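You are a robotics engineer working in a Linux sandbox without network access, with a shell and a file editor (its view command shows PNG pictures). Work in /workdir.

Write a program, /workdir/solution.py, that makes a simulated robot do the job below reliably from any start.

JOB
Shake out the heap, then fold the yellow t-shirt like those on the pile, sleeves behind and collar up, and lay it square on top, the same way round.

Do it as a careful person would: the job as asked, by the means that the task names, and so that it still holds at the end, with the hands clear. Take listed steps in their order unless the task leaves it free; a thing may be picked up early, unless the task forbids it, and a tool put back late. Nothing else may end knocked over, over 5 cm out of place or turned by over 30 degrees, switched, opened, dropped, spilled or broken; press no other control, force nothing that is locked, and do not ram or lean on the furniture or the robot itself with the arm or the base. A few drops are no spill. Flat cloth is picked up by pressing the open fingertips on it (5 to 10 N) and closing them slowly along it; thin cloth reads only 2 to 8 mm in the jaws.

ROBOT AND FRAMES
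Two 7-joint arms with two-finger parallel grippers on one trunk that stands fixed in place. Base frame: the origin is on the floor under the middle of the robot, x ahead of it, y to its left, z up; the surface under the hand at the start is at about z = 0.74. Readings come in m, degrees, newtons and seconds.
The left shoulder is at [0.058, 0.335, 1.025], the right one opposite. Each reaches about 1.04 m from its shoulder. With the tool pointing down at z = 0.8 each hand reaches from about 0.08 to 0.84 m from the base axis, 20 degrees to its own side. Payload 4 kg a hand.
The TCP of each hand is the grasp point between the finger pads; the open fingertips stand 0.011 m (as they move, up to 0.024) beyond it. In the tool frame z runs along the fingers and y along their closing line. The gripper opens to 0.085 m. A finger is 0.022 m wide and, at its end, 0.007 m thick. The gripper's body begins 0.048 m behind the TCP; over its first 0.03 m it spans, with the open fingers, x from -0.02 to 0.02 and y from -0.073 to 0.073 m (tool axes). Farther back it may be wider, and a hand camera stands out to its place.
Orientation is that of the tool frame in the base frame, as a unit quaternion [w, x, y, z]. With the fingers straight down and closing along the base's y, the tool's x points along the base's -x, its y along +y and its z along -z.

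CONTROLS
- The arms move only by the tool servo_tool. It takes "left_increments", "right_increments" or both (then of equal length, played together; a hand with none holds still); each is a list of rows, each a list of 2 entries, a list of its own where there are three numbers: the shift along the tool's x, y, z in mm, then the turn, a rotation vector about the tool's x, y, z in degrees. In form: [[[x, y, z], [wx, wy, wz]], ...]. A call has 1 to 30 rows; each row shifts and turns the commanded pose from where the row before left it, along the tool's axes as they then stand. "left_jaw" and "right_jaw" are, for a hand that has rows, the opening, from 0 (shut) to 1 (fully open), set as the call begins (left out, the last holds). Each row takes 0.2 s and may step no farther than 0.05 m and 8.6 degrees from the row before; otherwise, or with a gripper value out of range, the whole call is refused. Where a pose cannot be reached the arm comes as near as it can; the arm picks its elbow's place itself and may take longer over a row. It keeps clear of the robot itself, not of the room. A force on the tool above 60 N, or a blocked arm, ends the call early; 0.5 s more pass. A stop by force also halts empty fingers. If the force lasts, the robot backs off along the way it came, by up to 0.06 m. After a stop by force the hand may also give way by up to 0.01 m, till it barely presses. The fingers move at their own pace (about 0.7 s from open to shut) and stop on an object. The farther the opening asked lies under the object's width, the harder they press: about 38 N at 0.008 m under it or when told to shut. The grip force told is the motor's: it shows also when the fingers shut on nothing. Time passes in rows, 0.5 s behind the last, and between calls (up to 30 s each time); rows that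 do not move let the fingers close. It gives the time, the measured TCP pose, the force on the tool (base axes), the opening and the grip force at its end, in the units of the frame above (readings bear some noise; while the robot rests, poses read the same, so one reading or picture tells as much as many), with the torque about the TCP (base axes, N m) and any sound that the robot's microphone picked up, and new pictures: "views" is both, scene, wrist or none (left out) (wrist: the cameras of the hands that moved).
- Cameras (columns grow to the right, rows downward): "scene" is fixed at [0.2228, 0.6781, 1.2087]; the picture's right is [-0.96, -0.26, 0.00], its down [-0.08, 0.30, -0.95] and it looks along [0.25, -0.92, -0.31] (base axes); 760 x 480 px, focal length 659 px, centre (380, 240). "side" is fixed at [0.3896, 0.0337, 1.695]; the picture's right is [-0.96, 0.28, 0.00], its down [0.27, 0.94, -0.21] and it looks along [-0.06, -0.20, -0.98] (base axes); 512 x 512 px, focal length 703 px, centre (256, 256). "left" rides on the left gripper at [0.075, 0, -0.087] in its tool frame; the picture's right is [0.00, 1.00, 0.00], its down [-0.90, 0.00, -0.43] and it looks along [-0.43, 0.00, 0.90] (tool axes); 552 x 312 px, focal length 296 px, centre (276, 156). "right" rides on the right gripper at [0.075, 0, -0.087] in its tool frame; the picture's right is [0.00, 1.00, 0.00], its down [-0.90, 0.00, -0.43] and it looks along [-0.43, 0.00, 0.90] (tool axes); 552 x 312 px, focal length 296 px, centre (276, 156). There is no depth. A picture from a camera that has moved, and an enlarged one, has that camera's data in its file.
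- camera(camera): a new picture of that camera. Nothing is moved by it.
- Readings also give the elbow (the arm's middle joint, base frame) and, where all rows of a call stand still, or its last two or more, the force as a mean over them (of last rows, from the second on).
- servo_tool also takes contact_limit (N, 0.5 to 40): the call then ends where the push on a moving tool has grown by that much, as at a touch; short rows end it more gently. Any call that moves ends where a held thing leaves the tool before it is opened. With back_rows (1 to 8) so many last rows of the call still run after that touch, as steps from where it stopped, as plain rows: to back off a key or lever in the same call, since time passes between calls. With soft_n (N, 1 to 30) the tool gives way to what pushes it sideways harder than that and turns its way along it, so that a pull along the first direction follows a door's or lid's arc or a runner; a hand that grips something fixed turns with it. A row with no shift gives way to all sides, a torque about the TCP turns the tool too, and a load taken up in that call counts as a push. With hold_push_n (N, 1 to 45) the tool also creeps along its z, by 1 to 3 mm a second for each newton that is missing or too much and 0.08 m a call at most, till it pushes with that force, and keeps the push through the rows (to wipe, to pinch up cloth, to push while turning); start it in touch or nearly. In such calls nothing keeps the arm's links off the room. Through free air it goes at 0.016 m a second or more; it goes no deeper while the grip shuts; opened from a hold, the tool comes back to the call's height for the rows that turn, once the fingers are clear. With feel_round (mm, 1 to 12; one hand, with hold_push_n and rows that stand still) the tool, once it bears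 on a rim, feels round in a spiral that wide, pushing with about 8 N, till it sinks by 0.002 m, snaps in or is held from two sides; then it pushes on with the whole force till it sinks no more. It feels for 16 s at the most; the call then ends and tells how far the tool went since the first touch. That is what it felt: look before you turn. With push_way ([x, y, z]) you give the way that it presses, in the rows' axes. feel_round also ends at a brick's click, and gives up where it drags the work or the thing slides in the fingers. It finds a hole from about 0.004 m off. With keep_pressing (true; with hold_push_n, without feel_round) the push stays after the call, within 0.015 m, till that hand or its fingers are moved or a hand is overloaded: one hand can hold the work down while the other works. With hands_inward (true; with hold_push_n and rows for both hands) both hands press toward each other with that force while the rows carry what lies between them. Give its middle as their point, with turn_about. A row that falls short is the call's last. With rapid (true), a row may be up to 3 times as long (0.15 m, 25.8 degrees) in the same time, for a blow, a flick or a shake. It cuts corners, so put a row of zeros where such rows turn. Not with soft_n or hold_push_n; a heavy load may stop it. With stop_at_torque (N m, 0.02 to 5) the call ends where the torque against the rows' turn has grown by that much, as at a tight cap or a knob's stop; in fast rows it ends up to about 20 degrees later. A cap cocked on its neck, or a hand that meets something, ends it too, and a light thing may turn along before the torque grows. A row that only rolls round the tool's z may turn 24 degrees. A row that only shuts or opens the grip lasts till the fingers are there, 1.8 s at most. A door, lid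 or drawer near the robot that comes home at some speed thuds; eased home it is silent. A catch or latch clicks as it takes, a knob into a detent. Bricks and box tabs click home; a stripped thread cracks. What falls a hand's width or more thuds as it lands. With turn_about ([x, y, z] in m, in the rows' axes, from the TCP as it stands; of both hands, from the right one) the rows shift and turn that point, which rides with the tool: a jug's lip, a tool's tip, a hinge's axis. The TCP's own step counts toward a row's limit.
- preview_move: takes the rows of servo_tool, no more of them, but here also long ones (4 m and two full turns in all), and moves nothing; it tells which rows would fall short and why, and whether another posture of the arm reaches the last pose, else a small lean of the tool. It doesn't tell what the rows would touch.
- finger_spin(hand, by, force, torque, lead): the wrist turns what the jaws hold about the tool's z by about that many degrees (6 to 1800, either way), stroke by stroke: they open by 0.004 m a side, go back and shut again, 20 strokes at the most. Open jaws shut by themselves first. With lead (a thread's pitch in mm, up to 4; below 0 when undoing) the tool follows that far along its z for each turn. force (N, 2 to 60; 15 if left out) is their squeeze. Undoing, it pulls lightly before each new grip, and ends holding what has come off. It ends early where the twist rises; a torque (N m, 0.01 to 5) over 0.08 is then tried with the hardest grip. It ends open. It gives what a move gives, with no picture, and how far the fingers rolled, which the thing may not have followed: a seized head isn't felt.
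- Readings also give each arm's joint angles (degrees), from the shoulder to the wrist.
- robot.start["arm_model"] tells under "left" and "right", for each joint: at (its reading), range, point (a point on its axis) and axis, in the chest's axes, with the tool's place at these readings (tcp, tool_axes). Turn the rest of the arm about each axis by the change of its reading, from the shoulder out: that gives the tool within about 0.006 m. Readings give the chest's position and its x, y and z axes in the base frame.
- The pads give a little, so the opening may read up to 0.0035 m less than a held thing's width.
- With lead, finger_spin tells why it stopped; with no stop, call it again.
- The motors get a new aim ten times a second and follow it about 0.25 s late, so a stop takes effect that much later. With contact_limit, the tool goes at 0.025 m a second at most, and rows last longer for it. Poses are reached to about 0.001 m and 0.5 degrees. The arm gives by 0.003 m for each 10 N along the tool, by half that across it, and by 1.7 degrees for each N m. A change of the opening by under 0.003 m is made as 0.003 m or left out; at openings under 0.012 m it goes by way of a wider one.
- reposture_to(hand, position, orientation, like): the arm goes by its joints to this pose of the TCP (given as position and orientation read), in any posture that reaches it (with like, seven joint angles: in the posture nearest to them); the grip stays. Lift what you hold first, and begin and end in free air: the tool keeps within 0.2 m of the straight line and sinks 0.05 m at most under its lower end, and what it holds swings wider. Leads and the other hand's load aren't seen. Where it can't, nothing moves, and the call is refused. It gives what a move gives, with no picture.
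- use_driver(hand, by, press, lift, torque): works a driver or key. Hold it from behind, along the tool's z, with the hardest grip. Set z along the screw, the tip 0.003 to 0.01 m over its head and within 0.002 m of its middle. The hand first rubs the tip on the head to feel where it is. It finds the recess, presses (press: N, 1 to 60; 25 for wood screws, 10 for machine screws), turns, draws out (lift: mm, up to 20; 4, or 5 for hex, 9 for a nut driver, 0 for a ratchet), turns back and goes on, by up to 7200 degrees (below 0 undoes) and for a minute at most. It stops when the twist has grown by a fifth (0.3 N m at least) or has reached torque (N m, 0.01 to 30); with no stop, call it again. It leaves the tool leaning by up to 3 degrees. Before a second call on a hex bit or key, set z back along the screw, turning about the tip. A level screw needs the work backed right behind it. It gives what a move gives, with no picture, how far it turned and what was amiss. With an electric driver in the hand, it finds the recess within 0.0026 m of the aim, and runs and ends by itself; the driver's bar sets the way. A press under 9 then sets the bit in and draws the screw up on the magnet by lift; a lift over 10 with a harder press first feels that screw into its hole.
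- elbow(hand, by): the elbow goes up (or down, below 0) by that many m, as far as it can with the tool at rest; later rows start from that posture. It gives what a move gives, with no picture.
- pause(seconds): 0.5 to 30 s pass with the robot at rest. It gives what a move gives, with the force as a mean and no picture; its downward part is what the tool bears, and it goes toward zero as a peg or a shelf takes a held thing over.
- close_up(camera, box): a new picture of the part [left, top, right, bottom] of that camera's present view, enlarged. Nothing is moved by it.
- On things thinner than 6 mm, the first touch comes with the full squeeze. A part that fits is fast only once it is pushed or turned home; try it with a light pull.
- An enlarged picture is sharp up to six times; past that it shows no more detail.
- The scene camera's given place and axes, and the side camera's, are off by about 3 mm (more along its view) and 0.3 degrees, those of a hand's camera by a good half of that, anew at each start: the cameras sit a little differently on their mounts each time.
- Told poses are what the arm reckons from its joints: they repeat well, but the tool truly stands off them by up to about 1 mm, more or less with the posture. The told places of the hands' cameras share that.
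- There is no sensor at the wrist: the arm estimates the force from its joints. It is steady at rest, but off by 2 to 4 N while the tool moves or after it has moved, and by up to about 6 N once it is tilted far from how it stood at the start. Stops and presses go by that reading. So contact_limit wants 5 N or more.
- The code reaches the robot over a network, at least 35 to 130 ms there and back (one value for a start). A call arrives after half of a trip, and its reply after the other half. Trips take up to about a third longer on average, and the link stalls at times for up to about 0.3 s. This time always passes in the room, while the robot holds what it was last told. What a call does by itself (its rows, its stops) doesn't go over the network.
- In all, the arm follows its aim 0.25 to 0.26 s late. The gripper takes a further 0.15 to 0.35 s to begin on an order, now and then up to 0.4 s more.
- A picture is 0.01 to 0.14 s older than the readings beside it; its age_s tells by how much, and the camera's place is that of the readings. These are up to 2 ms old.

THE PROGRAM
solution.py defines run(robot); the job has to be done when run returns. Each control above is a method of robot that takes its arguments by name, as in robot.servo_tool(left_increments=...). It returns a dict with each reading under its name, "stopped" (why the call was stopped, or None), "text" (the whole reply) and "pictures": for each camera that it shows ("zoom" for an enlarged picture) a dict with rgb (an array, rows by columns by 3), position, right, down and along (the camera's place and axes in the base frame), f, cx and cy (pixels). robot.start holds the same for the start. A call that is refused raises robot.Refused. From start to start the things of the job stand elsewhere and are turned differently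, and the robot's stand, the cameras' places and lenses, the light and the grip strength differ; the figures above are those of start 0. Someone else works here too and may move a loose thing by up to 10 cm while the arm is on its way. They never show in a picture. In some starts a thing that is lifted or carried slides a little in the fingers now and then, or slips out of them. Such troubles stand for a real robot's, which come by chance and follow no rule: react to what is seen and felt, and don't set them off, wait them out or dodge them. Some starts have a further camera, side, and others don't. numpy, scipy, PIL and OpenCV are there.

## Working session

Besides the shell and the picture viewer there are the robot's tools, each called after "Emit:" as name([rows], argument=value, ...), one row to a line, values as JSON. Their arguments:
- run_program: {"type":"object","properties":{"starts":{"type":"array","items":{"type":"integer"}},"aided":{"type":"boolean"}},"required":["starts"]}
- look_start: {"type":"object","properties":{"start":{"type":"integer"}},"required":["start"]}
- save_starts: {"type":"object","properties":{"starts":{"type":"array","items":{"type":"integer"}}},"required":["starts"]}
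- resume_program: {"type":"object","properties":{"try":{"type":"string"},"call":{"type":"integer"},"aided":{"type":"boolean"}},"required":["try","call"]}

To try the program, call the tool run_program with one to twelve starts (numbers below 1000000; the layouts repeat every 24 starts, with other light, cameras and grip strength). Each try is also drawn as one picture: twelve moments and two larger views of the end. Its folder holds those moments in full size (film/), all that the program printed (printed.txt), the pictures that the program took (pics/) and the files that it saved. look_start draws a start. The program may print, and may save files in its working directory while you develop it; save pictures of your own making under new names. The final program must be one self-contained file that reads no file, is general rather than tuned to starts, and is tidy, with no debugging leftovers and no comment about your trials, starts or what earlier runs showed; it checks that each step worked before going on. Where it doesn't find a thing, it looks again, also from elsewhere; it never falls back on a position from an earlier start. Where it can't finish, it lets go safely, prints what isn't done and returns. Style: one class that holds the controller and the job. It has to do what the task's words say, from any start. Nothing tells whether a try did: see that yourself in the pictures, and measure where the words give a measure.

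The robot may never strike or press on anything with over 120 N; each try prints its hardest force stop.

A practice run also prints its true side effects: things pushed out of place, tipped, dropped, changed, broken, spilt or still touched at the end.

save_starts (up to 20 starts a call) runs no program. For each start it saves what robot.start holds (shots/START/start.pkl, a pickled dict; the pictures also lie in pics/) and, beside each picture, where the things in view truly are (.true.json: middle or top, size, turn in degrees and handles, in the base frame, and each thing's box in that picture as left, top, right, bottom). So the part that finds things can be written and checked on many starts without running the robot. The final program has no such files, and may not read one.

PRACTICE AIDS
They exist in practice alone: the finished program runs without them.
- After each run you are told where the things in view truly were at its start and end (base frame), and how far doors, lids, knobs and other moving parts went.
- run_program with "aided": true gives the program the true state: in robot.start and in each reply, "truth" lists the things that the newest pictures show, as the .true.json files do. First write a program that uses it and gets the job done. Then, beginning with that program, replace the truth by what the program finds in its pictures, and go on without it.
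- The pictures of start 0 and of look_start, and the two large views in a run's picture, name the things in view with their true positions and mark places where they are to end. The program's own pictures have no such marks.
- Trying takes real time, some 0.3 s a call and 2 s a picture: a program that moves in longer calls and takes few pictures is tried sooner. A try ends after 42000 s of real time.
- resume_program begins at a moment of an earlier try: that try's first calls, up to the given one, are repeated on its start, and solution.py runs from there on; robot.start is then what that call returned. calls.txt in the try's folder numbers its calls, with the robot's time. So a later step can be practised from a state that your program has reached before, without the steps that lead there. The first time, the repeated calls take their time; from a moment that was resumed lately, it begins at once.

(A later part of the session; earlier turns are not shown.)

```bash
cd /workdir; cat src/c_vision.py
```

```text
    # ------------------------------------------------------------------ seeing

    @staticmethod
    def from_above(picture, z):
        """A hand camera's picture as a map of the plane at height z, and where that map is valid."""
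        offset = np.dstack([MAP, np.full(MAP.shape[:2], z)]) - picture["position"]
        depth = np.maximum(offset @ picture["along"], 1e-3)
        u, v = offset @ picture["right"] / depth, offset @ picture["down"] / depth
        column, row = picture["cx"] + picture["f"] * u - 0.5, picture["cy"] + picture["f"] * v - 0.5
        rows, columns = picture["rgb"].shape[:2]
        seen = (column >= 0) & (column <= columns - 1) & (row >= 0) & (row <= rows - 1)
        seen &= ~((v > 0.135) & (abs(u) > 0.32) & (abs(u) < 0.48 + 1.45 * (v - 0.135)))
        pixels_per_cell = CELL * picture["f"] / (picture["position"][2] - z)
        smooth = cv2.GaussianBlur(picture["rgb"], (0, 0), 0.35 * pixels_per_cell)
        return cv2.remap(smooth, column.astype(np.float32), row.astype(np.float32), cv2.INTER_LINEAR), seen

    def classify(self, picture, z=TABLE_Z + 0.004):
        """Maps of the wood, the yellow cloth and the blue and white of the print."""
        image, seen = self.from_above(picture, z)
        log = np.log(cv2.GaussianBlur(image.astype(np.float32), (0, 0), 0.6) + 2)
        warm, yellowness, light = log[..., 0] - log[..., 1], log[..., 1] - log[..., 2], log[..., 1]
        cloth = seen & (yellowness > 0.6) & (light > np.log(30))
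        if area(cloth) < 0.002:
            raise Setback("no cloth in view")
        around = seen & morph(cloth, cv2.MORPH_DILATE, 0.08) & ~morph(cloth, cv2.MORPH_DILATE, 0.02) & (yellowness > 0.08)
        if area(around) < 0.002:
            raise Setback("no table in view")
        wood_warm, wood_yellowness, wood_light = (np.median(channel[around]) for channel in (warm, yellowness, light))
        warm, yellowness, light = warm - wood_warm, yellowness - wood_yellowness, light - wood_light
        maps = {
            "yellow": (yellowness > 0.55 * np.median(yellowness[cloth])) & (light > -1.3),
            "blue": (warm < -0.3) & (yellowness < 0),
            "white": (light > 0.42) & (warm < -0.04) & (yellowness < 0.2),
            "wood": (abs(warm) < 0.085) & (yellowness > -0.12) & (yellowness < 0.25),
        }
        return {"seen": seen, "image": image, "light": light, **{name: mask & seen for name, mask in maps.items()}}

    def picture_from(self, hand, station):
        """A picture by one hand's camera, with the other hand out of the way."""
        self.approach({hand: [station], OTHER[hand]: [self.park_pose(OTHER[hand], station[0][1])]}, dict.fromkeys(HANDS, OPEN))
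        self.stand([hand], 1, views="wrist")
        return self.reading["pictures"][hand]

    def enlarge(self, hand, picture, points, z):
        """A close-up of the part of a picture in which these points of the plane at height z lie."""
        offset = np.c_[points, np.full(len(points), z)] - picture["position"]
        pixels = picture["f"] * np.c_[offset @ picture["right"], offset @ picture["down"]] / (offset @ picture["along"])[:, None]
        pixels += [picture["cx"], picture["cy"]]
        full = np.array(picture["rgb"].shape[1::-1])
        size = full * np.clip(((np.ptp(pixels, axis=0) + 16) / full).max(), 0.3, 1)
        corner = np.clip((pixels.min(0) + pixels.max(0) - size) / 2, 0, full - size)
        box = [int(value) for value in (*corner, *(corner + size))]
        return self.robot.close_up(camera=hand, box=box)["pictures"]["zoom"]

    def survey(self):
        """Find the table and the pile, and choose the places for shaking out and folding."""
        for shift in (0.0, -0.15, 0.15):
            self.withdraw(shift)
            self.stand(HANDS, 1, dict.fromkeys(HANDS, OPEN), views="wrist")
            pictures = [self.reading["pictures"][hand] for hand in HANDS]
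            with contextlib.suppress(Setback):
                self.find_table([self.classify(picture) for picture in pictures])
                self.find_pile(pictures)
                self.choose_places()
                return
        raise GiveUp("the table with the pile of folded shirts is not to be seen")

    def find_table(self, views):
        x, y = MAP[..., 0], MAP[..., 1]
        seen = views[0]["seen"] | views[1]["seen"]
        yellow = views[0]["yellow"] | views[1]["yellow"]
        top = views[0]["wood"] | views[1]["wood"] | yellow
        known = seen & (top | ~morph(yellow, cv2.MORPH_DILATE, 0.06))
        row, column = np.median(np.argwhere(morph(yellow, cv2.MORPH_OPEN, 0.01)), axis=0).astype(int)

        def extent(window, axis, middle):
            share = (top & window).sum(axis) / np.maximum((known & window).sum(axis), 1)
            gaps = np.flatnonzero(ndimage.median_filter(share, 5) < 0.5)
            return gaps[gaps < middle].max(initial=0), gaps[gaps > middle].min(initial=len(share) - 1)

        self.far, self.near = x[extent(abs(y - y[row, column]) < 0.4, 1, row), 0]
        self.left_end, self.right_end = y[0, extent((x > self.near + 0.02) & (x < self.near + 0.28), 0, column)]
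        self.on_table = (x > self.near) & (x < self.far) & (y > self.right_end) & (y < self.left_end)

    def find_sun(self, pictures, z):
        """The round white spot of the print on the pile, as a point of the plane at height z."""
        best, best_score = None, 0.15
        for view in (self.classify(picture, z) for picture in pictures):
            board = ~view["wood"] & ~view["yellow"] & ~view["white"] & view["seen"] & (view["light"] < 0.1)
            for spot in blobs(morph(view["white"] & self.on_table, cv2.MORPH_OPEN, 0.008), 0.0008):
                middle = MAP[spot].mean(0)
                around = np.linalg.norm(MAP - middle, axis=-1)
                radius = np.sqrt(area(spot) / np.pi)
                roundness = spot[around < radius].mean()
                cloth = (view["yellow"] | view["blue"])[(around > radius + 0.008) & (around < radius + 0.036)].mean()
                score = roundness ** 4 * cloth ** 2 * min(4 * board[(around > 0.1) & (around < 0.14)].mean(), 1)
                if score > best_score:
                    best, best_score = middle, score
        if best is None:
            raise Setback("no print shows on the pile")
        return best

    def find_print(self, picture, z):
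        """The print on top of the pile: its sun, the way from the waves up to the sun, and the waves' area."""
        sun = self.find_sun([picture], z)
        view = self.classify(picture, z)
        waves = morph(view["blue"], cv2.MORPH_OPEN, 0.008) & (np.linalg.norm(MAP - sun, axis=-1) < 0.058)
        if area(waves) < 0.0005:
            raise Setback("no print shows on the pile")
        return sun, unit(sun - MAP[waves].mean(0)), area(waves)

    def picture_over(self, point, hand=None):
        """A picture straight down on a point."""
        hand = hand or (LEFT if point[1] > 0.1 else RIGHT)
        return self.picture_from(hand, (np.array([point[0] - 0.04, point[1], 1.15]), 180.0 * SIDE[hand], (22, 0)))

    def find_pile(self, overviews):
        """Find the pile in pictures of the whole table, and its height from two nearer ones."""
        z = TABLE_Z + 0.04
        rough = self.find_sun(overviews, z)
        hand = LEFT if rough[1] > 0.1 else RIGHT
        aside = np.array([0, 0.16 if rough[1] < SHOULDER[hand][1] else -0.16])
        pictures = [self.picture_over(point, hand) for point in (rough + aside, rough)]
        suns = [self.find_sun([picture], z) for picture in pictures]
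        slopes = [(sun - picture["position"][:2]) / (z - picture["position"][2]) for sun, picture in zip(suns, pictures)]
        parallax = slopes[0] - slopes[1]
        self.pile_top = z + (suns[1] - suns[0]) @ parallax / (parallax @ parallax)
        self.measure_pile(pictures[1])

    def measure_pile(self, picture):
        """The pile's place, turn and size, from the outlines of its shirts and of the board under them."""
        self.pile_print = sun, up, _ = self.find_print(picture, self.pile_top)
        view = self.classify(picture, TABLE_Z + 0.008)
        raised = ~view["wood"] & view["seen"] & self.on_table & (np.linalg.norm(MAP - sun - 0.03 * up, axis=-1) < 0.19)
        raised = morph(ndimage.binary_fill_holes(morph(raised, cv2.MORPH_OPEN, 0.002)), cv2.MORPH_OPEN, 0.006)
        parts = blobs(raised & (abs((MAP - sun) @ across(up)) < 0.13), 0.02)
        if not parts:
            raise Setback("the pile has no clear outline")
        board = fit_rectangle(parts[0], up)
        shirts = morph(self.classify(picture, self.pile_top - 0.012)["yellow"], cv2.MORPH_OPEN, 0.004) & (board.outside(MAP) < 0)
        along, aside = board.local(MAP[shirts])
        middle = board.point((along.max() + along.min()) / 2, (aside.max() + aside.min()) / 2)
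        if distance(middle, board.middle) > 0.02:
            raise Setback("the pile has no clear outline")
        self.pile = Rectangle((middle + board.middle) / 2, board.up, np.ptp(along) + CELL, np.ptp(aside) + CELL)

    def look_at_pile(self):
        """Measure the pile anew, from straight above if it has been moved."""
        for _ in range(3):
            before = self.pile.middle
            self.measure_pile(self.picture_over(before))
            if distance(self.pile.middle, before) < 0.04:
                return

    def look(self):
        """See the shirt from above, first in the whole table and then enlarged."""
        for y in (self.work_y, self.left_end - 0.25, self.right_end + 0.25):
            hand = LEFT if y > 0 else RIGHT
            place = np.array([max(self.near + 0.075, 0.32), np.clip(y, SHOULDER[hand][1] - 0.22, SHOULDER[hand][1] + 0.22), 1.32])
            with contextlib.suppress(Setback):
                picture = self.picture_from(hand, (place, 180.0 * SIDE[hand], (30, 0)))
                whole = self.find_shirt(picture)
                return self.find_shirt(self.enlarge(hand, picture, outline(whole["shirt"]), TABLE_Z))
        raise Setback("the shirt is not to be seen on the table")

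    def find_shirt(self, picture):
        view = self.classify(picture)
        camera = picture["position"]
        shift = (self.pile.middle - camera[:2]) * (self.pile_top - TABLE_Z) / (camera[2] - self.pile_top)
        pile = (self.pile.outside(MAP) < 0.02) | (self.pile.outside(MAP - shift) < 0.012)
        room = morph(self.on_table, cv2.MORPH_DILATE, 0.02) & ~pile
        yellow = morph(view["yellow"] & room, cv2.MORPH_OPEN, 0.002)
        inner = morph(self.on_table, cv2.MORPH_ERODE, 0.006) & ~morph(pile, cv2.MORPH_DILATE, 0.016)
        printed = view["blue"] & morph(yellow, cv2.MORPH_DILATE, 0.04) | view["white"] & morph(yellow, cv2.MORPH_CLOSE, 0.07)
        printed = morph(printed & inner, cv2.MORPH_OPEN, 0.004)
        parts = blobs(ndimage.binary_fill_holes(morph(yellow | printed, cv2.MORPH_CLOSE, 0.004)), 0.008)
        if not parts:
            raise Setback("the shirt is not in view")
        return {**view, "shirt": parts[0], "blue": view["blue"] & parts[0], "white": view["white"] & parts[0]}

    def find_hem(self, view):
        """The shirt as a rectangle from its hem up, if a straight edge between two square corners shows; of several, the stitched one."""
        rim, cloth = outline(view["shirt"]), MAP[view["shirt"]]
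        best, best_seam = None, -np.inf
        for up in map(direction, np.arange(0, 360, 3)):
            depth, aside = rim @ up - (rim @ up).min(), rim @ across(up)
            bands = [cloth[abs(cloth @ up - (rim @ up).min() - at) < CELL] @ across(up) for at in (0.04, 0.06, 0.08, 0.1)]
            if not all(len(band) and abs(np.ptp(band) - SHIRT_WIDTH) < 0.025 for band in bands):
                continue
            lefts, rights = np.array([(band.max(), band.min()) for band in bands]).T
            left, right = np.median(lefts), np.median(rights)
            edge = (aside < left - 0.03) & (aside > right + 0.03) & (depth < 0.1)
            if max(np.ptp(lefts), np.ptp(rights)) > 0.015 or edge.sum() * CELL < 0.55 * SHIRT_WIDTH or depth[edge].max() > 0.03:
                continue
            if abs(depth[edge] - np.polyval(np.polyfit(aside[edge], depth[edge], 2), aside[edge])).max() > 0.007:
                continue
            up = unit(up - across(up) * np.polyfit(aside[edge], depth[edge], 1)[0])
            seam = self.seam_depth(view, rim[edge], up)
            if seam > best_seam:
                band = cloth[abs(cloth @ up - np.median(rim[edge] @ up) - 0.06) < 0.02] @ across(up)
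                start = up * np.median(rim[edge] @ up) + across(up) * band.mean()
                length = ((rim - start) @ up).max()
                best, best_seam = Rectangle(start + up * length / 2, up, length, left - right), seam
        return best

    @staticmethod
    def find_collar(view, shirt):
        """The two tips of the collar on a shirt that lies spread out."""
        rim = outline(view["shirt"])
        along, aside = shirt.local(rim)
        return np.array([rim[np.argmax(along - (abs(side * aside - 0.055) > 0.04))] for side in (1, -1)])

    @staticmethod
    def seam_depth(view, edge, inward):
        """How much darker than its surroundings a line of stitches along an edge is."""
        places = edge[:, None] + np.arange(0.004, 0.031, 0.001)[:, None] * inward
        profile = np.median(sample(view["light"], places), axis=0)
        return float((np.minimum(profile[:-8], profile[8:]) - profile[4:-4]).max())

    @staticmethod
    def is_smooth(view, packet):
        """Whether the chest of a folded shirt is free of the shadows that wrinkles or a flopped collar cast."""
        along, aside = packet.local(MAP)
        chest = morph(view["yellow"], cv2.MORPH_ERODE, 0.006) & (along > 0.01) & (along < packet.length / 2) & (abs(aside) < 0.06)
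        return (cv2.morphologyEx(view["light"], cv2.MORPH_BLACKHAT, disc(0.012))[chest] > 0.25).mean() < 0.06

    @staticmethod
    def find_corners(shirt):
        """The jutting corners of the outline, each as (point, outward direction, sharpness)."""
        rim = ndimage.gaussian_filter1d(outline(shirt), 1.0, axis=0, mode="wrap")
        before, after = (np.roll(rim, shift, axis=0) - rim for shift in (11, -11))
        outward = -(before + after) / 2
        height = np.linalg.norm(outward, axis=1)
        filled = sample(ndimage.uniform_filter(shirt.astype(float), 17), rim)
        sharpness = height * (filled < 0.45)
        peaks = (sharpness == ndimage.maximum_filter1d(sharpness, 21, mode="wrap")) & (sharpness > 0.008)
        return [(rim[i], unit(outward[i]), sharpness[i]) for i in np.flatnonzero(peaks)]

    @staticmethod
    def follow(frame, before, after, kept):
        """Where a frame on the shirt has gone, judged by the part of its old outline that was left alone."""
        gap = (ndimage.distance_transform_edt(~after) - ndimage.distance_transform_edt(after) + 1) * CELL
        rim = outline(before)
        along, aside = frame.local(rim[kept(*frame.local(rim))])

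        def moved(change):
            return frame._replace(middle=frame.middle + change[:2], up=direction(heading(frame.up) + 300 * change[2]))

        def misfit(change):
            return np.r_[sample(gap, moved(change).point(along[:, None], aside[:, None])), change]

        def slopes(change):
            return np.array([misfit(change + step) - misfit(change - step) for step in 0.001 * np.eye(3)]).T / 0.002

        fit = optimize.least_squares(misfit, np.zeros(3), slopes, loss="soft_l1", f_scale=0.002, x_scale=0.01)
        if np.median(abs(fit.fun)) > 0.005:
            raise Setback("the shirt has lost its shape")
        return moved(fit.x)
```

```bash
cd /workdir; cat src/d_job.py
```

```text
    # ------------------------------------------------------------------ shaking out

    def choose_places(self):
        """Choose the sideways middle of the free room, and the handiest places in it to lay the shirt for folding."""
        pile = self.pile.corners()[:, 1]
        rooms = (pile.max() + 0.275, self.left_end - 0.26), (self.right_end + 0.26, pile.min() - 0.275)
        low, high = max(rooms, key=lambda room: room[1] - room[0])
        self.work_y = float(np.clip(0.0, low, high)) if low < high else (low + high) / 2

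        hem, neck, half = -SHIRT_LENGTH / 2, SHIRT_LENGTH / 2, SHIRT_WIDTH / 2
        flank = [*np.linspace((hem, half), (0.03, half), 5), (0.03, 0.19), (neck - 0.07, 0.2), (neck, 0.06), (neck + 0.02, 0.05)]
        rim = np.array([(along, side * aside) for along, aside in flank for side in (1, -1)])
        both, sides = np.array([[1, 1], [1, -1]]), np.array([[hem + 0.018, half - 0.013], [neck - ARMHOLE, half + 0.015]])
        moves = [       # weight; prices of being out of reach and of an awkward pinch; points, goals and closing way in the shirt's axes
            (0.3, 100, 0, both * (hem, half - 0.015), both * (hem, half - 0.015), (0, 1)),
            *((1, 5, 1, sides * side, sides * side * (1, 0.4), (0, 1)) for side in both),
            (0.5, 5, 1, both * (neck - 0.04, 0.068), both * (hem + 0.12, 0.068), (1, 0))]

        def cost(place):
            points = place.points(rim)
            gaps = np.r_[points.min(0) - (self.near + 0.02, self.right_end + 0.02), (self.far - 0.08, self.left_end - 0.02) - points.max(0),
                         self.pile.outside(points).min() - 0.055]
            efforts = [weight * min(effort(dict(zip(hands, place.points(grips)))) for hands in (HANDS, HANDS[::-1])) for weight, _, _, grips, *_ in moves]
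            return 1000 * np.maximum(-gaps, 0).sum() + 15 * max(0.025 - gaps[-1], 0) + sum(efforts)

        def handicap(place, price, stance_price, grips, goals, closing):
            closing = place.point(*closing) - place.middle
            plan = self.share_out(place.points(grips), closing, place.points(goals))
            if not plan:
                return price
            stances = [self.level_stance(*grip, closing) for grip in plan.points.items()]
            return min(price, stance_price * sum(abs(line - heading(closing)) / 30 + (np.linalg.norm(tilt) / MOST_LEAN) ** 4 for line, tilt in stances))

        offers = []
        for turn in range(135, 226, 5):
            places = [Rectangle(np.array([self.near + x, self.work_y + y]), direction(turn), SHIRT_LENGTH, SHIRT_WIDTH)
                      for x in np.arange(0.225, 0.29, 0.015) for y in np.arange(-0.1, 0.11, 0.02)]
            prices = [(cost(place) + sum(handicap(place, *move[1:]) for move in moves), place) for place in sorted(places, key=cost)[:8]]
            offers.append(min(prices, key=lambda offer: offer[0]))
        offers.sort(key=lambda offer: offer[0])
        self.flat_places = [place for price, place in offers if price < offers[0][0] + 3]

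    @staticmethod
    def pair(middle, turn, span):
        """Two points for the hands, their line turned so far from lying crosswise."""
        return {hand: middle + SIDE[hand] * span / 2 * direction(90 + turn) for hand in HANDS}

    def swing(self, points, middle, turn, heights):
        """A course that carries two points to another middle and turn without changing their span."""
        start, first, span = (points[LEFT] + points[RIGHT]) / 2, bearing(points), distance(*points.values())
        return [(self.pair(start + (middle - start) * share, first + (turn - first) * share, span), np.interp(share, (0, 1), heights))
                for share in np.linspace(0, 1, 2 + int(abs(turn - first) / 25))]

    def spread(self, view, corners, closing, goals, start, hang):
        """Lift the shirt by two corners, draw it taut, shake it and trail it out from start until the corners lie at their goals.

        Returns where the corners are laid, or None if the arms cannot take it on.
        """
        plan = self.share_out(corners, closing, goals)
        if not plan:
            return None
        points = self.pinch(plan, SPREAD_BITE, MAP[view["shirt"]].mean(0))
        turn, end = bearing(plan.goals), np.mean(goals, axis=0)
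        way, shaking, high = unit(end - start), np.array([min(self.near + 0.28, 0.6), self.work_y]), hang + 0.13
        self.lead(self.swing(points, shaking, turn, (0.17, high)), 0.07)
        span = self.stretch(max(distance(*goals), distance(*corners)))
        self.lead([(self.pair(shaking, turn, span), high)])
        self.shake()
        self.lead([(self.pair(start, turn, span), hang + 0.03), (self.pair(end - 0.09 * way, turn, span), 0.07)], 0.06)
        self.lead([(self.pair(end - 0.03 * way, turn, span), 0.025), (self.pair(end, turn, span), 0.01)], 0.03)
        self.let_go()
        return list(self.pair(end, turn, span).values())

    @staticmethod
    def shows_front(view):
        return area(view["blue"]) > 0.0025

    def has_room(self, place):
        """Whether the shirt fits on the table beside the pile in a place."""
        rim = place._replace(width=place.width + 0.06).corners()
        rim = np.concatenate(np.linspace(rim, np.roll(rim, 1, axis=0), 8))
        return self.pile.outside(rim).min() > 0.04 and self.right_end < rim[:, 1].min() and rim[:, 1].max() < self.left_end

    def spread_by_hem(self, view, shirt):
        """Take the hem's corners and lay the shirt on its front: in a place for folding, or crosswise if that is too far a turn.

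        Returns whether the arms could.
        """
        near_hem = view["shirt"] & (shirt.local(MAP)[0] < 0.05 - shirt.length / 2)
        corners = [tip(near_hem, unit(side * across(shirt.up) - shirt.up), 0.006) + shirt.up * 0.008 - side * across(shirt.up) * 0.012
                   for side in ((-1, 1) if self.shows_front(view) else (1, -1))]
        crosswise = [Rectangle(np.array([self.near + 0.24, self.work_y + y]), direction(turn), SHIRT_LENGTH, SHIRT_WIDTH)
                     for turn in (-100, 100, -85, 85) for y in np.sign(turn) * np.arange(0, 0.25, 0.06)]
        for place in [*self.flat_places, *filter(self.has_room, crosswise)]:
            goals = [place.point(-place.length / 2, side * (place.width - 0.035) / 2) for side in (1, -1)]
            if self.spread(view, corners, corners[0] - corners[1], goals, place.point(place.length / 2 + 0.04, 0), place.length - 0.01):
                return True
        return False

    def free_corners(self, view):
        """The corners of the outline that the fingers can get at, each as (point to pinch, outward direction, sharpness)."""
        return [(point - 0.017 * way, way, sharpness) for point, way, sharpness in self.find_corners(view["shirt"])
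                if self.pile.outside(point) > 0.035 and self.near + 0.005 < point[0] < self.far - 0.06]

    def spread_by_corners(self, view, shirt, held):
        """Take the sleeves, or else the two corners that lie farthest apart, but not those held last. Returns where they are laid, or None."""
        pairs = sorted(itertools.combinations(self.free_corners(view), 2),
                       key=lambda pair: -distance(pair[0][0] + 0.017 * pair[0][1], pair[1][0] + 0.017 * pair[1][1]) - pair[0][2] - pair[1][2])
        pairs = [(first[0], second[0]) for first, second in pairs[:6]]
        if shirt:
            upper = view["shirt"] & (shirt.local(MAP)[0] > 0)
            pairs.insert(0, [tip(upper, unit(side * across(shirt.up) + 0.3 * shirt.up), 0.03) for side in (1, -1)])
        goals = list(self.pair(np.array([self.near + 0.065, self.work_y]), 0, SLEEVE_SPAN + 0.02).values())
        start = np.array([min(self.far - 0.08, 0.86), self.work_y])
        for pair in pairs:
            first, second = sorted(pair, key=lambda point: -point[1])
            if distance(first, second) < 0.12 or held and all(min(distance(point, other) for other in held) < 0.06 for point in pair):
                continue
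            for corners in ((first, second), (second, first)):
                if laid := self.spread(view, corners, across(first - second), goals, start, 0.3):
                    return laid
        return None

    def toss_by_corner(self, view):
        middle = MAP[view["shirt"]].mean(0)
        corners = sorted(self.free_corners(view), key=lambda corner: -distance(corner[0], middle))[:3] or [(middle, direction(0), 0)]
        self.toss(*corners[self.chance.integers(len(corners))][:2], middle)

    def toss(self, point, way, middle, floor=0.0):
        """Pinch the shirt with one hand along a plane vector, lift it, shake it and trail it out across the free room."""
        side = -1.0 if point[1] > middle[1] else 1.0
        start, end = (np.array([self.near + 0.22, self.work_y + side * y]) for y in (-0.2, 0.22))
        plan = self.share_out([point], way, [end])
        if not plan:
            raise Setback("the shirt is out of reach")
        (hand, point), = self.pinch(plan, SPREAD_BITE, middle, floor + 0.004 + 0.25 * floor).items()
        self.lead([({hand: point}, 0.2 + 3 * floor), ({hand: (start + end) / 2}, 0.56)], 0.07)
        self.shake()
        self.lead([({hand: start}, 0.5), ({hand: end - [0, 0.04 * side]}, 0.08)], 0.06)
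        self.lead([({hand: end}, 0.012)])
        self.let_go()

    def lies_ready(self, view, shirt):
        """Whether the shirt lies on its front in a place for folding, with body, shoulders and collar spread out to their full size."""
        if self.shows_front(view) or all(shirt.up @ place.up < 0.95 or distance(shirt.middle, place.middle) > 0.06 for place in self.flat_places):
            return False
        along, aside = shirt.local(outline(view["shirt"]))
        below_top = shirt.length / 2 - along
        flanks, shoulders = aside[(along > 0.025 - shirt.length / 2) & (below_top > 0.2)], aside[abs(below_top - 0.06) < 0.004]
        tips_along, tips_aside = shirt.local(self.find_collar(view, shirt))
        return (abs(shirt.length - SHIRT_LENGTH) < 0.022 and abs(abs(flanks) - shirt.width / 2).max() < 0.02
                and min(shoulders.max(), -shoulders.min()) > 0.115 and tips_along.min() > shirt.length / 2 - 0.015
                and abs(tips_aside.mean()) < 0.025 and abs(np.ptp(tips_aside) - COLLAR_WIDTH) < 0.025)

    def shake_out(self):
        """Shake the shirt and spread it until it lies ready for folding. Returns its view and its rectangle, from mid-hem to mid-collar."""
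        held, repeats = None, 0
        while True:
            view = self.look()
            shirt = self.find_hem(view)
            if shirt and self.lies_ready(view, shirt):
                hem = shirt.point(-shirt.length / 2, 0)
                up = unit(self.find_collar(view, shirt).mean(0) - hem)
                return view, shirt._replace(middle=hem + up * shirt.length / 2, up=up)
            if not self.spreads_left:
                raise GiveUp("the shirt could not be shaken out flat")
            self.spreads_left -= 1
            try:
                if shirt and repeats < 3 and self.spread_by_hem(view, shirt):
                    held, repeats = None, repeats + 1
                    continue
                held, repeats = self.spread_by_corners(view, shirt, held), 0
                if not held:
                    self.toss_by_corner(view)
            except Setback as setback:
                print("Shaking out anew:", setback)
                self.put_down()

    # ------------------------------------------------------------------ folding

    def turn_over(self, choices, crease, way, bite, stroke=0.0, heights=(0.004, 0.012), rolls=(0, 0), draw=0.0):
        """Pinch the cloth, draw it so far back and lay it over a crease, given by a point on it and the way across it.

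        Of the choices, each a list of one or two points, the first that the arms can take on is pinched. Returns its number of points.
        """
        def goal(point):
            beyond = (crease - point) @ way
            return point + way * (max(2 * beyond - bite / 2, beyond + bite / 2) - draw)

        for points, rolls in itertools.product(choices, dict.fromkeys([rolls, (rolls[0] / 2, rolls[1]), (0, rolls[1]), (0, 0)])):
            plan = self.share_out(points, way, [goal(point) + stroke * way for point in points], rolls)
            if plan and (len(points) == 1 or not stroke or max(map(np.linalg.norm, plan.tilts.values())) < MOST_LEAN):
                break
        else:
            raise Setback("the fold is out of reach")
        held = self.pinch(plan, bite, np.mean(list(plan.goals.values()), axis=0) + 0.1 * way, heights[0])
        starts = {hand: point - draw * way for hand, point in held.items()}
        ends = {hand: goal(point) + 0.002 * unit(point - np.mean(list(held.values()), axis=0)) for hand, point in held.items()}
        if draw:
            self.lead([(held, 0.045), (starts, 0.045)], 0.025)
        self.swing_over(starts, ends, heights, rolls[1] - rolls[0], way)
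        self.let_go(stroke * way, 0.018 if stroke else bite)
        return len(starts)

    def swing_over(self, starts, ends, heights, roll, way):
        """Lead the hands through half a circle; a pair rolls its inner sides forward meanwhile, so that the cloth between them turns over too."""
        radius = {hand: distance(starts[hand], ends[hand]) / 2 for hand in starts}
        self.lead([({hand: starts[hand] + (ends[hand] - starts[hand]) * (1 - np.cos(np.pi * share)) / 2 for hand in starts},
                    {hand: np.interp(share, (0, 1), heights) + 0.95 * radius[hand] * np.sin(np.pi * share) for hand in starts},
                    None, self.rolled(self.twist, starts, way, np.interp(share, (0.15, 0.7), (0, roll))))
                   for share in np.linspace(0, 1, 7 + int(max(radius.values()) / 0.025))[1:]])

    def fold_side(self, view, shirt, side):
        """Fold one side onto the back by the hem's corner and the sleeve, then whatever still sticks out beyond the pile's width."""
        half = self.pile.width / 2
        marks = np.linspace(shirt.length / 2 - ARMHOLE, 0.018 - shirt.length / 2, 3)
        crease = np.c_[marks[[0, -1]], side * (half + np.array([ARMHOLE_ALLOWANCE, HEM_ALLOWANCE]))]
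        for turn in range(6):
            along, aside = shirt.local(MAP[view["shirt"]])
            if len(marks):
                points = [shirt.point(at, side * min((side * aside[abs(along - at) < 0.008]).max() - SIDE_BITE / 2, shirt.width / 2 + SLEEVE_GRIP))
                          for at in np.unique(marks[[0, -1]])[::-1]]
            elif (side * aside).max() > half + 0.012:
                points = [tip(view["shirt"], side * across(shirt.up), 0.006) - side * across(shirt.up) * (SIDE_BITE / 2 - 0.002)]
            else:
                return view, shirt
            if turn == 5:
                break
            high, low = shirt.points(crease)
            try:
                hands = self.turn_over([points, points[:1]], low, -side * across(unit(high - low)), SIDE_BITE, SIDE_STROKE)
                marks = marks[1:] if hands == 1 else []
            except Setback as setback:
                print("Looking at the side anew:", setback)
                self.let_go()
            before, view = view, self.look()
            shirt = self.follow(shirt, before["shirt"], view["shirt"], lambda along, aside: side * aside < 0.06)
        raise Setback("a side does not stay folded")

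    def best_draw(self, strip):
        """How far to draw a shirt with folded sides along by its shoulders, so that both of its ends are easy to reach."""
        def price(draw):
            place = strip._replace(middle=strip.point(draw, 0))
            shoulders, crease, hem = (place.points(np.array([(at, 0.08), (at, -0.08)])) for at in (strip.length / 2 - 0.04, 0, 0.04 - strip.length / 2))
            if shoulders[:, 0].min() < 0.27 or crease[:, 0].min() < self.near + 0.05 or self.pile.outside(np.r_[shoulders, crease]).min() < 0.08:
                return np.inf
            return 4 * draw + sum(weight * min(effort(dict(zip(hands, end))) for hands in (HANDS, HANDS[::-1])) for weight, end in ((1, shoulders), (2, crease), (1, hem)))

        return min(np.arange(0, MOST_DRAW + 0.001, 0.02), key=price)

    def fold_in_half(self, view, shirt):
        """Lay the shoulders over onto the hem, so that the front with the collar comes on top."""
        strip = fit_rectangle(view["shirt"], shirt.up)
        if abs(strip.width - self.pile.width) > 0.03 or abs(strip.length - shirt.length) > 0.03:
            raise Setback("the sides are not folded to the pile's width")
        depth = HALF_INSET + HALF_BITE / 2
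        choices = strip.points(shoulder_grips(view["shirt"], strip, depth)), [strip.point(end_of(view["shirt"], strip, 0) - depth, 0)]
        self.turn_over(choices, strip.point(strip.length * (0.5 - UPPER_SHARE), 0), -strip.up, HALF_BITE,
                       heights=(0.008, HALF_LANDING), rolls=HALF_ROLLS, draw=self.best_draw(strip))
        return -strip.up

    # ------------------------------------------------------------------ stacking

    def find_packet(self, up):
        """The folded shirt on the table, as a rectangle from its crease up; up is roughly the way to its collar."""
        view = self.look()
        packet = fit_rectangle(view["shirt"], up)
        if (area(view["blue"]) < 0.002 or packet.up @ up < 0.95 or abs(packet.length - self.pile.length) > 0.04
                or abs(packet.width - self.pile.width) > 0.035 or packet.outside(outline(view["shirt"])).max() > 0.035):
            raise Setback("the shirt is not folded like those on the pile")
        along, aside = packet.local(outline(view["shirt"]))
        edge = (abs(aside) < packet.width / 2 - 0.015) & (along < 0)
        slant, offset = np.polyfit(aside[edge], along[edge], 1)
        up = unit(packet.up - slant * across(packet.up))
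        length = self.pile.length + 0.008
        packet = Rectangle(packet.point(offset, 0) + up * length / 2, up, length, packet.width)
        along, aside = packet.local(outline(view["shirt"]))
        flanks = [np.median(aside[(abs(along + 0.045) < 0.035) & (side * aside > 0)]) for side in (1, -1)]
        return packet._replace(middle=packet.point(0, np.mean(flanks)), width=np.ptp(flanks))

    def carry(self, packet):
        """Lift the folded shirt by the ends of its crease, so that it hangs smooth, and lay it on the pile, collar first."""
        along, level = (CREASE_BITE - packet.length) / 2, self.pile_top - TABLE_Z
        grips = np.array([(along, side * (packet.width / 2 - CREASE_INSET)) for side in (1, -1)])
        plan = self.share_out(packet.points(grips), packet.up, self.pile.points(grips))
        if not plan:
            raise Setback("the pile is out of reach")
        points = self.pinch(plan, CREASE_BITE, packet.point(1, 0), 0.01, ALL_LAYERS)

        def over_pile(short):
            return {hand: self.pile.point(*packet.local(point + short * packet.up)) for hand, point in points.items()}

        hang = packet.length / 2 - along
        high, start = hang + level + 0.045, over_pile(hang + DRAG)
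        lifted = {hand: point - along * packet.up for hand, point in points.items()}
        self.lead([(lifted, high)])
        self.lead(self.swing(lifted, np.mean(list(start.values()), axis=0), bearing(start), (high, high)))
        self.lead([(start, level + hang + 0.01), (over_pile(0.03), level + 0.055), (over_pile(0), level + 0.032), (over_pile(0), level + 0.018)], 0.025)
        self.let_go(opening=CREASE_BITE - 0.004)

    def lies_square(self):
        """Whether the shirt on top of the pile is smooth and shows its print like the one below, with nothing hanging over."""
        picture = self.picture_over(self.pile.middle)
        try:
            sun, up, waves = self.find_print(picture, self.pile_top + 0.025)
        except Setback:
            return False
        pile_sun, pile_up, pile_waves = self.pile_print
        view = self.classify(picture, self.pile_top + 0.01)
        cloth = blobs(morph(view["yellow"], cv2.MORPH_OPEN, 0.002), 0)[0]
        return (abs((sun - pile_sun) @ self.pile.up) < 0.025 and abs((sun - pile_sun) @ across(self.pile.up)) < 0.018
                and up @ pile_up > np.cos(np.radians(12)) and waves > 0.7 * pile_waves and self.pile.outside(MAP[cloth]).max() < 0.02
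                and self.is_smooth(view, self.pile))

    def stack(self, up, last_attempt):
        """Lay the folded shirt on the pile; if it does not lie neatly there, take it off again."""
        self.look_at_pile()
        self.carry(self.find_packet(up))
        if self.lies_square():
            return
        if last_attempt:
            raise GiveUp("the shirt lies on the pile, but not neatly")
        self.take_off_pile()
        raise Setback("the shirt did not lie neatly on the pile")

    def take_off_pile(self):
        self.toss(self.pile.point(0.02, 0), self.pile.up, self.pile.point(-0.05, 0), self.pile_top - TABLE_Z)

    # ------------------------------------------------------------------ the job

    def work(self, attempts=3):
        for attempt in range(1, attempts + 1):
            try:
                self.survey()
                view, shirt = self.shake_out()
                for side in (1, -1):
                    view, shirt = self.fold_side(view, shirt, side)
                self.stack(self.fold_in_half(view, shirt), attempt == attempts)
                return
            except (Setback, ValueError, self.robot.Refused) as setback:
                print("Beginning anew:", setback)
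                self.put_down()
        raise GiveUp("the shirt is not folded and not on the pile")
```

```bash
cd /workdir; cat src/z_dev.py src/y_final.py src/y_gen.py src/y_run.py; cat mk.sh gen.py off.py; ls runs | tail -30; nproc
```

```text
import time, builtins
class Dev(Folder):
    V = {}
    def __init__(self, robot):
        self.t0 = time.time(); self.k = 0; self.truths = {}; self.view = None
        self.logf = open("log.txt", "w")
        self.reading = robot.start
        outer = self
        globals()["print"] = lambda *a: outer.log("PRINT", *a)
        class Spy:
            start = robot.start; Refused = robot.Refused; n = 0
            def __getattr__(s, name):
                def call(**kw):
                    r = getattr(robot, name)(**kw); s.n += 1
                    for t in r.get("truth") or []: outer.truths[t["name"]] = t
                    odd = {k: str(v)[:60] for k, v in r.items() if not k.startswith(("left_", "right_", "chest", "left joints", "right joints", "stopped in")) and k not in ("text", "clock", "pictures", "truth", "stops so far") and v is not None and "times" not in k}
                    if "clock" in r:
                        f = lambda v, n=3: " ".join(f"{x:.{n}f}" for x in v)
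                        outer.log(f"#{s.n} {name} rows={len(kw.get('left_increments') or kw.get('right_increments') or [])}", {k: v for k, v in kw.items() if "incr" not in k and "jaw" not in k and k not in ("position", "orientation", "like")}, *[f"| {h[0]} {f(r[h+'_position'],4)} E {f(r[h+'_elbow'],2) if h+'_elbow' in r else ''} F {f(r[h+'_contact_force'],1)} w {r[h+'_width']*1000:.1f}" for h in HANDS if h + "_increments" in kw or name == "elbow"], ("ODD " + str(odd)) if odd else "", clock=r["clock"])
                    return r
                return call
        super().__init__(Spy())
    def log(self, *a, clock=None):
        builtins.print(f"[{time.time()-self.t0:5.0f} {clock or self.reading.get('clock', 0):5.1f}]", *a, file=self.logf, flush=True)
    def note(self, *a):
        self.log("NOTE", *[f"R({x.middle.round(3)} {heading(x.up):.1f} L{x.length:.3f} W{x.width:.3f})" if isinstance(x, Rectangle) else np.round(x, 3) if isinstance(x, (np.ndarray, float)) else x for x in a])
    def choose_places(self):
        self.flat_places = None; super().choose_places(); self.spreads_left = self.V.get("spreads", 5)
        self.flat_places.sort(key=lambda p: -np.sign(heading(p.up)) * self.V.get("prefer", 0))
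        self.note(self.near, self.far, self.right_end, self.left_end, self.pile, self.pile_top, self.work_y, self.flat_places[0], [round(heading(p.up)) for p in self.flat_places])
    def is_smooth(self, view, packet):
        along, aside = packet.local(MAP)
        chest = morph(view["yellow"], cv2.MORPH_ERODE, 0.006) & (along > 0.01) & (along < packet.length / 2) & (abs(aside) < 0.06)
        self.note("smooth", float((cv2.morphologyEx(view["light"], cv2.MORPH_BLACKHAT, disc(0.012))[chest] > 0.25).mean()))
        return super().is_smooth(view, packet)
    def best_draw(self, strip):
        d = super().best_draw(strip); self.note("draw", d); return d
    def swing_over(self, starts, ends, heights, roll, way):
        import sys
        if sys._getframe(2).f_code.co_name != "fold_in_half" or len(starts) < 2: return super().swing_over(starts, ends, heights, roll, way)
        first = dict(self.twist); r0 = sys._getframe(1).f_locals["rolls"][0]
        def neck(tag, ends=ends):
            self.stand(HANDS, 1, views="wrist"); t = self.truths.get("yellow t-shirt")
            if t: self.note("NECK", tag, f"ahead {(np.array(t['neck'][:2]) - np.mean(list(ends.values()), axis=0)) @ way * 1000:.0f} z {(t['neck'][2] - TABLE_Z) * 1000:.0f}", [self.reading[h + "_width"] for h in HANDS])
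        for r1 in self.V.get("tests", ()):
            try: super().swing_over(starts, ends, (heights[0], 0.035), r1 - r0, way)
            except Setback as e: self.note("test", r1, e); self.check_hold(); continue
            neck(f"{r0}>{r1}")
            self.twist = self.rolled(first, starts, way, r1 - r0)
            super().swing_over(ends, starts, (0.035, 0.045), r0 - r1, way); self.twist = first; neck('back', starts)
        super().swing_over(starts, ends, heights, roll, way); neck(f"{r0}>{r0 + roll} last")
    def stack(self, *a):
        try: super().stack(*a)
        finally:
            for how in self.V.get("relay", ()) if self.V.get("carried") else (): self.relay(*how); self.lies_square()
            if self.V.get("toss_end") and self.V.get("carried"): self.take_off_pile(); self.put_down(); self.look_at_pile(); self.look()
    extra = 0
    def stations(self, points, *a, **k):
        r = super().stations(points, *a, **k)
        return {h: (p, y, t + self.extra * unit(points[OTHER[h]] - points[h])) for h, (p, y, t) in r.items()} if self.extra else r
    def carry(self, packet):
        self.packet = packet; super().carry(packet)
    def relay(self, bite, twist):
        self.note("relay", bite, twist); packet = self.packet._replace(middle=self.pile.middle, up=self.pile.up)
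        along, level = (bite - packet.length) / 2, self.pile_top - TABLE_Z
        grips = packet.points(np.array([(along, side * (packet.width / 2 - CREASE_INSET)) for side in (1, -1)]))
        plan = self.share_out(grips, packet.up, grips)
        if not plan: return self.note("no relay plan")
        points = self.pinch(plan, bite, packet.point(1, 0), level + 0.012)
        mid = np.mean(list(points.values()), axis=0)
        def over(short, k=1): return {h: mid + (p - mid) * k + short * packet.up for h, p in points.items()}
        hang = packet.length / 2 - along; tw = self.rolled(self.twist, points, packet.up, twist); k = np.sinc(twist / 180) - 0.03 * bool(twist)
        self.lead([(over(0.02), level + 0.08), (over(hang - 0.02, k), level + hang + 0.03, None, tw), (over(hang + DRAG, k), level + hang + 0.045, None, tw)])
        self.lead([(over(hang + DRAG, k), level + hang + 0.01, None, tw), (over(0.1, k), level + 0.11, None, tw), (over(0.03), level + 0.055), (over(0), level + 0.032), (over(0), level + 0.018)], 0.025)
        self.let_go(opening=bite - 0.004)
    def look_at_pile(self):
        super().look_at_pile(); self.note("pile", self.pile, "call", self.robot.n)
    def look(self):
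        self.view = super().look(); self.show("look"); return self.view
    def find_hem(self, view):
        shirt = super().find_hem(view); self.note("hem", shirt)
        if self.V.pop("toss_first", 0):
            self.toss_by_corner(view); view.update(self.look()); return self.find_hem(view)
        return shirt
    def shake_out(self):
        r = super().shake_out(); self.note("flat", r[1], "call", self.robot.n); return r
    def fold_side(self, *a):
        r = super().fold_side(*a); self.note("side", r[1], "strip", fit_rectangle(r[0]["shirt"], r[1].up), "call", self.robot.n); return r
    def find_packet(self, up):
        try: p = super().find_packet(up)
        finally: self.note("packet fit", fit_rectangle(self.view["shirt"], up), area(self.view["blue"]))
        self.note("packet", p); return p
    def snap(self, name):
        try:
            r = self.robot.camera(camera="scene"); self.j = getattr(self, "j", 0) + 1
            cv2.imwrite(f"c{self.j}_{name}.jpg", r["pictures"]["scene"]["rgb"][..., ::-1])
        except Exception as e: self.log("snap failed", e)
    def lead(self, *a):
        import sys
        super().lead(*a)
        if sys._getframe(1).f_code.co_name == "carry" and self.V.get("snap", 0): self.snap("carry")
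    def stretch(self, *a):
        s = super().stretch(*a); self.note("span", s); return s
    def plan_grips(self, points, closing, goals, rolls=(0, 0)):
        try:
            r = super().plan_grips(points, closing, goals, rolls); self.planned = (closing, rolls); return r
        except Setback as e:
            if self.flat_places: self.log("NOPLAN", e, rolls, {h[0]: (points[h].round(2).tolist(), goals[h].round(2).tolist()) for h in points})
            raise
    def pinch(self, plan, *a, **k):
        points, closing = plan.points, self.planned[0]
        self.log("PINCH", {h[0]: (points[h].round(3).tolist(), round(float((plan.twist[h] + 90 + bearing(points) - heading(closing) + 90) % 180 - 90)), round(float(np.linalg.norm(plan.tilts[h])))) for h in points})
        self.show("look", points.values(), again=True)
        r = super().pinch(plan, *a, **k)
        self.note("held", [self.reading[h + "_width"] for h in r], "RETRY" * any(distance(r[h], points[h]) > 1e-4 for h in r), [round(distance(r[h], points[h]) / .011) for h in r].__repr__().replace("[", "(").replace("]", ")"))
        return r
    def show(self, name, points=(), again=False):
        self.k += not again; view = self.view
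        img = cv2.resize(view["image"][..., ::-1], None, fx=2, fy=2, interpolation=cv2.INTER_CUBIC)
        px = lambda p: tuple((cell_of(p[:2])[::-1] * 2 + 0.5).round().astype(int).tolist())
        cs, _ = cv2.findContours(view["shirt"].astype(np.uint8), cv2.RETR_LIST, cv2.CHAIN_APPROX_NONE)
        cv2.drawContours(img, [c * 2 for c in cs], -1, (255, 0, 255), 1)
        for p in points: cv2.circle(img, px(p), 6, (0, 0, 255), 2)
        t = self.truths.get("yellow t-shirt")
        if t:
            for p, s in zip(t["own_corners"] + [t["neck"]], "HhSsN"): cv2.putText(img, s, px(np.array(p) + [-0.006, 0.006, 0]), 0, 0.6, (255, 255, 0), 2)
            if not again: self.log("TRUTH", self.k, {k: v for k, v in t.items() if k not in ("name", "corners")})
        c = (cell_of(MAP[view["shirt"]].min(0) / 2 + MAP[view["shirt"]].max(0) / 2)[::-1] * 2).tolist()
        if not again: np.savez_compressed(f"s{self.k:02d}.npz", shirt=view["shirt"], blue=view["blue"], light=(view.get("light", view["shirt"]) * morph(view["shirt"], cv2.MORPH_DILATE, 0.01)).astype(np.float16))
        cv2.imwrite(f"s{self.k:02d}.png", cv2.getRectSubPix(img, (540, 540), tuple(c)))
    def lies_square(self):
        ok = super().lies_square(); self.V['carried'] = 1
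        picture = self.reading["pictures"][LEFT if self.pile.middle[1] > 0.1 else RIGHT]
        try:
            sun, up, waves = self.find_print(picture, self.pile_top + 0.025)
            cloth = blobs(morph(self.classify(picture, self.pile_top + 0.01)["yellow"], cv2.MORPH_OPEN, 0.002), 0)[0]
            self.note("square", ok, "sun", np.array(self.pile.local(sun)) - self.pile.local(self.pile_print[0]), "turn", heading(up) - heading(self.pile_print[1]), "waves", waves / self.pile_print[2], "over", self.pile.outside(MAP[cloth]).max())
        except Setback: self.note("square: no print")
        self.is_smooth(self.classify(picture, self.pile_top + 0.01), self.pile)
        np.savez_compressed(f"endpic{self.k+1}.npz", pile=np.r_[self.pile.middle, self.pile.up, self.pile.length, self.pile.width, self.pile_top], prnt=np.r_[self.pile_print[0], self.pile_print[1], self.pile_print[2]], **{k: v for k, v in picture.items() if k in ("rgb", "position", "right", "down", "along", "f", "cx", "cy")})
        self.log("TRUTH end", self.truths.get("yellow t-shirt"))
        pic = self.enlarge(LEFT if self.pile.middle[1] > 0.1 else RIGHT, picture, self.pile._replace(length=0.26, width=0.26).corners(), self.pile_top)
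        a, b = np.meshgrid(np.arange(.15, -.15, -.3 / 540), np.arange(.15, -.15, -.3 / 540), indexing="ij")
        o = np.dstack([self.pile.point(a[..., None], b[..., None]), np.full(a.shape, self.pile_top + 0.015)]) - pic["position"]; d = o @ pic["along"]
        im = cv2.remap(pic["rgb"][..., ::-1].copy(), (pic["cx"] + pic["f"] * (o @ pic["right"]) / d - .5).astype("f"), (pic["cy"] + pic["f"] * (o @ pic["down"]) / d - .5).astype("f"), cv2.INTER_CUBIC)
        np.savez_compressed(f's{self.k+1:02d}_end.npz', im=im); cv2.rectangle(im, (108, 90), (432, 450), (0, 255, 0), 1)
        self.k += 1; cv2.imwrite(f"s{self.k:02d}_end.png", im)
        if self.V.pop("reject_once", 0): return False
        return ok

def dev_run(robot, V):
    d = Dev(robot); d.V = dict(V); d.note("variant", V)
    globals().update({k: v for k, v in V.items() if k.isupper()})
    try:
        d.work(V.get("attempts", 3))
    except Exception:
        import traceback
        d.log(traceback.format_exc()); builtins.print(traceback.format_exc()[-80:])


def run(robot):
    folder = Folder(robot)
    try:
        folder.work()
    except (GiveUp, robot.Refused) as reason:
        with contextlib.suppress(robot.Refused):
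            folder.put_down()
        print("Not done:", reason)

STARTS = {14: [0.4929, 0.4977, 1.0205], 5: [0.3754, -0.0297, 1.0504], 15: [0.4976, 0.2187, 1.009], 10: [0.4803, 0.2543, 1.0241], 1: [0.4973, 0.2191, 1.0215], 2: [0.4976, 0.2173, 1.0335], 6: [0.441, 0.1307, 1.1131], 8: [0.4909, 0.2335, 1.0337], 16: [0.447, 0.1075, 1.0797], 20: [0.4955, 0.2232, 1.0455], 21: [0.4416, 0.1289, 1.0847], 23: [0.5324, 0.1091, 1.0078]}
VARIANTS = {14: {'attempts': 1, 'CREASE_BITE': 0.038, 'relay': [(0.048, 0)]}, 5: {'attempts': 1, 'CREASE_BITE': 0.048, 'relay': [(0.038, 0)]}, 15: {'attempts': 1, 'CREASE_BITE': 0.038, 'relay': [(0.048, 25)]}, 10: {'attempts': 1, 'CREASE_BITE': 0.048, 'relay': [(0.038, 25)]}, 1: {'attempts': 1, 'CREASE_BITE': 0.038, 'relay': [(0.048, 0)]}, 2: {'attempts': 1, 'CREASE_BITE': 0.048, 'relay': [(0.038, 0)]}, 6: {'attempts': 1, 'CREASE_BITE': 0.038, 'relay': [(0.048, 25)]}, 8: {'attempts': 1, 'CREASE_BITE': 0.048, 'relay': [(0.038, 25)]}, 16: {'attempts': 1, 'CREASE_BITE': 0.038, 'relay': [(0.048, 0)]}, 20: {'attempts': 1, 'CREASE_BITE': 0.048, 'relay': [(0.038, 0)]}, 21: {'attempts': 1, 'CREASE_BITE': 0.038, 'relay': [(0.048, 25)]}, 23: {'attempts': 1, 'CREASE_BITE': 0.048, 'relay': [(0.038, 25)]}}

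def run(robot):
    dev_run(robot, VARIANTS[min(STARTS, key=lambda s: distance(STARTS[s], robot.start["left_position"]))])

def run(robot):
    dev_run(robot, {})
cd /workdir; cat src/a_head.py src/b_motion.py src/c_vision.py src/d_job.py src/z_dev.py ${1:-src/y_run.py} > solution.py; python3 -m py_compile solution.py; date
import pickle
def gen(VS):
    st={s:pickle.load(open(f'shots/{s}/start.pkl','rb'))['left_position'] for s in VS}
    open('src/y_gen.py','w').write(f'''
STARTS = {st}
VARIANTS = {VS}

def run(robot):
    dev_run(robot, VARIANTS[min(STARTS, key=lambda s: distance(STARTS[s], robot.start["left_position"]))])
''')
"""offline: rebuild views of earlier runs"""
import pickle, glob, re, numpy as np, cv2, os
from ortho import load
import solution as S
def folder(run):
    l=[l for l in open(f'/workdir/runs/{run}/log.txt') if 'NOTE' in l and 'R([' in l][0].split('NOTE')[1]
    v=[float(x) for x in re.findall(r'-?\d+\.\d*',l)]
    f=S.Folder.__new__(S.Folder); f.near,f.far,f.right_end,f.left_end=v[:4]
    f.pile=S.Rectangle(np.array(v[4:6]),S.direction(v[6]),v[7],v[8]); f.pile_top=v[9]; f.work_y=v[10]
    x,y=S.MAP[...,0],S.MAP[...,1]; f.on_table=(x>f.near)&(x<f.far)&(y>f.right_end)&(y<f.left_end)
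    return f
def looks(run):
    """(number, wide picture, [zooms])"""
    out=[]
    for p in sorted(glob.glob(f'/workdir/runs/{run}/pics/*.png')):
        n=int(os.path.basename(p)[:3])
        if n<8 or 'scene' in p or 'side' in p: continue
        if 'zoom' in p:
            if out: out[-1][2].append(p)
        else: out.append((n,p,[]))
    return out
def fmt(x): return f"R({x.middle.round(3)} {S.heading(x.up):.1f} L{x.length:.3f} W{x.width:.3f})"
def true_pile(s):
    import json
    T=[t for f in glob.glob(f'/workdir/shots/{s%24}/pics/*.true.json') for t in json.load(open(f))['things'] if 'folded' in t['name']]
    p=max(T,key=lambda t:t['centre'][2]); return S.Rectangle(np.array(p['centre'][:2]),S.direction(p['yaw']+90),0.199,0.18)
017_start22
017_start3
017_start4
017_start5
017_start7
017_start9
018_start0
018_start10
018_start12
018_start14
018_start15
018_start19
018_start22
018_start3
018_start4
018_start5
018_start7
018_start9
019_start1
019_start10
019_start14
019_start15
019_start16
019_start2
019_start20
019_start21
019_start23
019_start5
019_start6
019_start8
2
```

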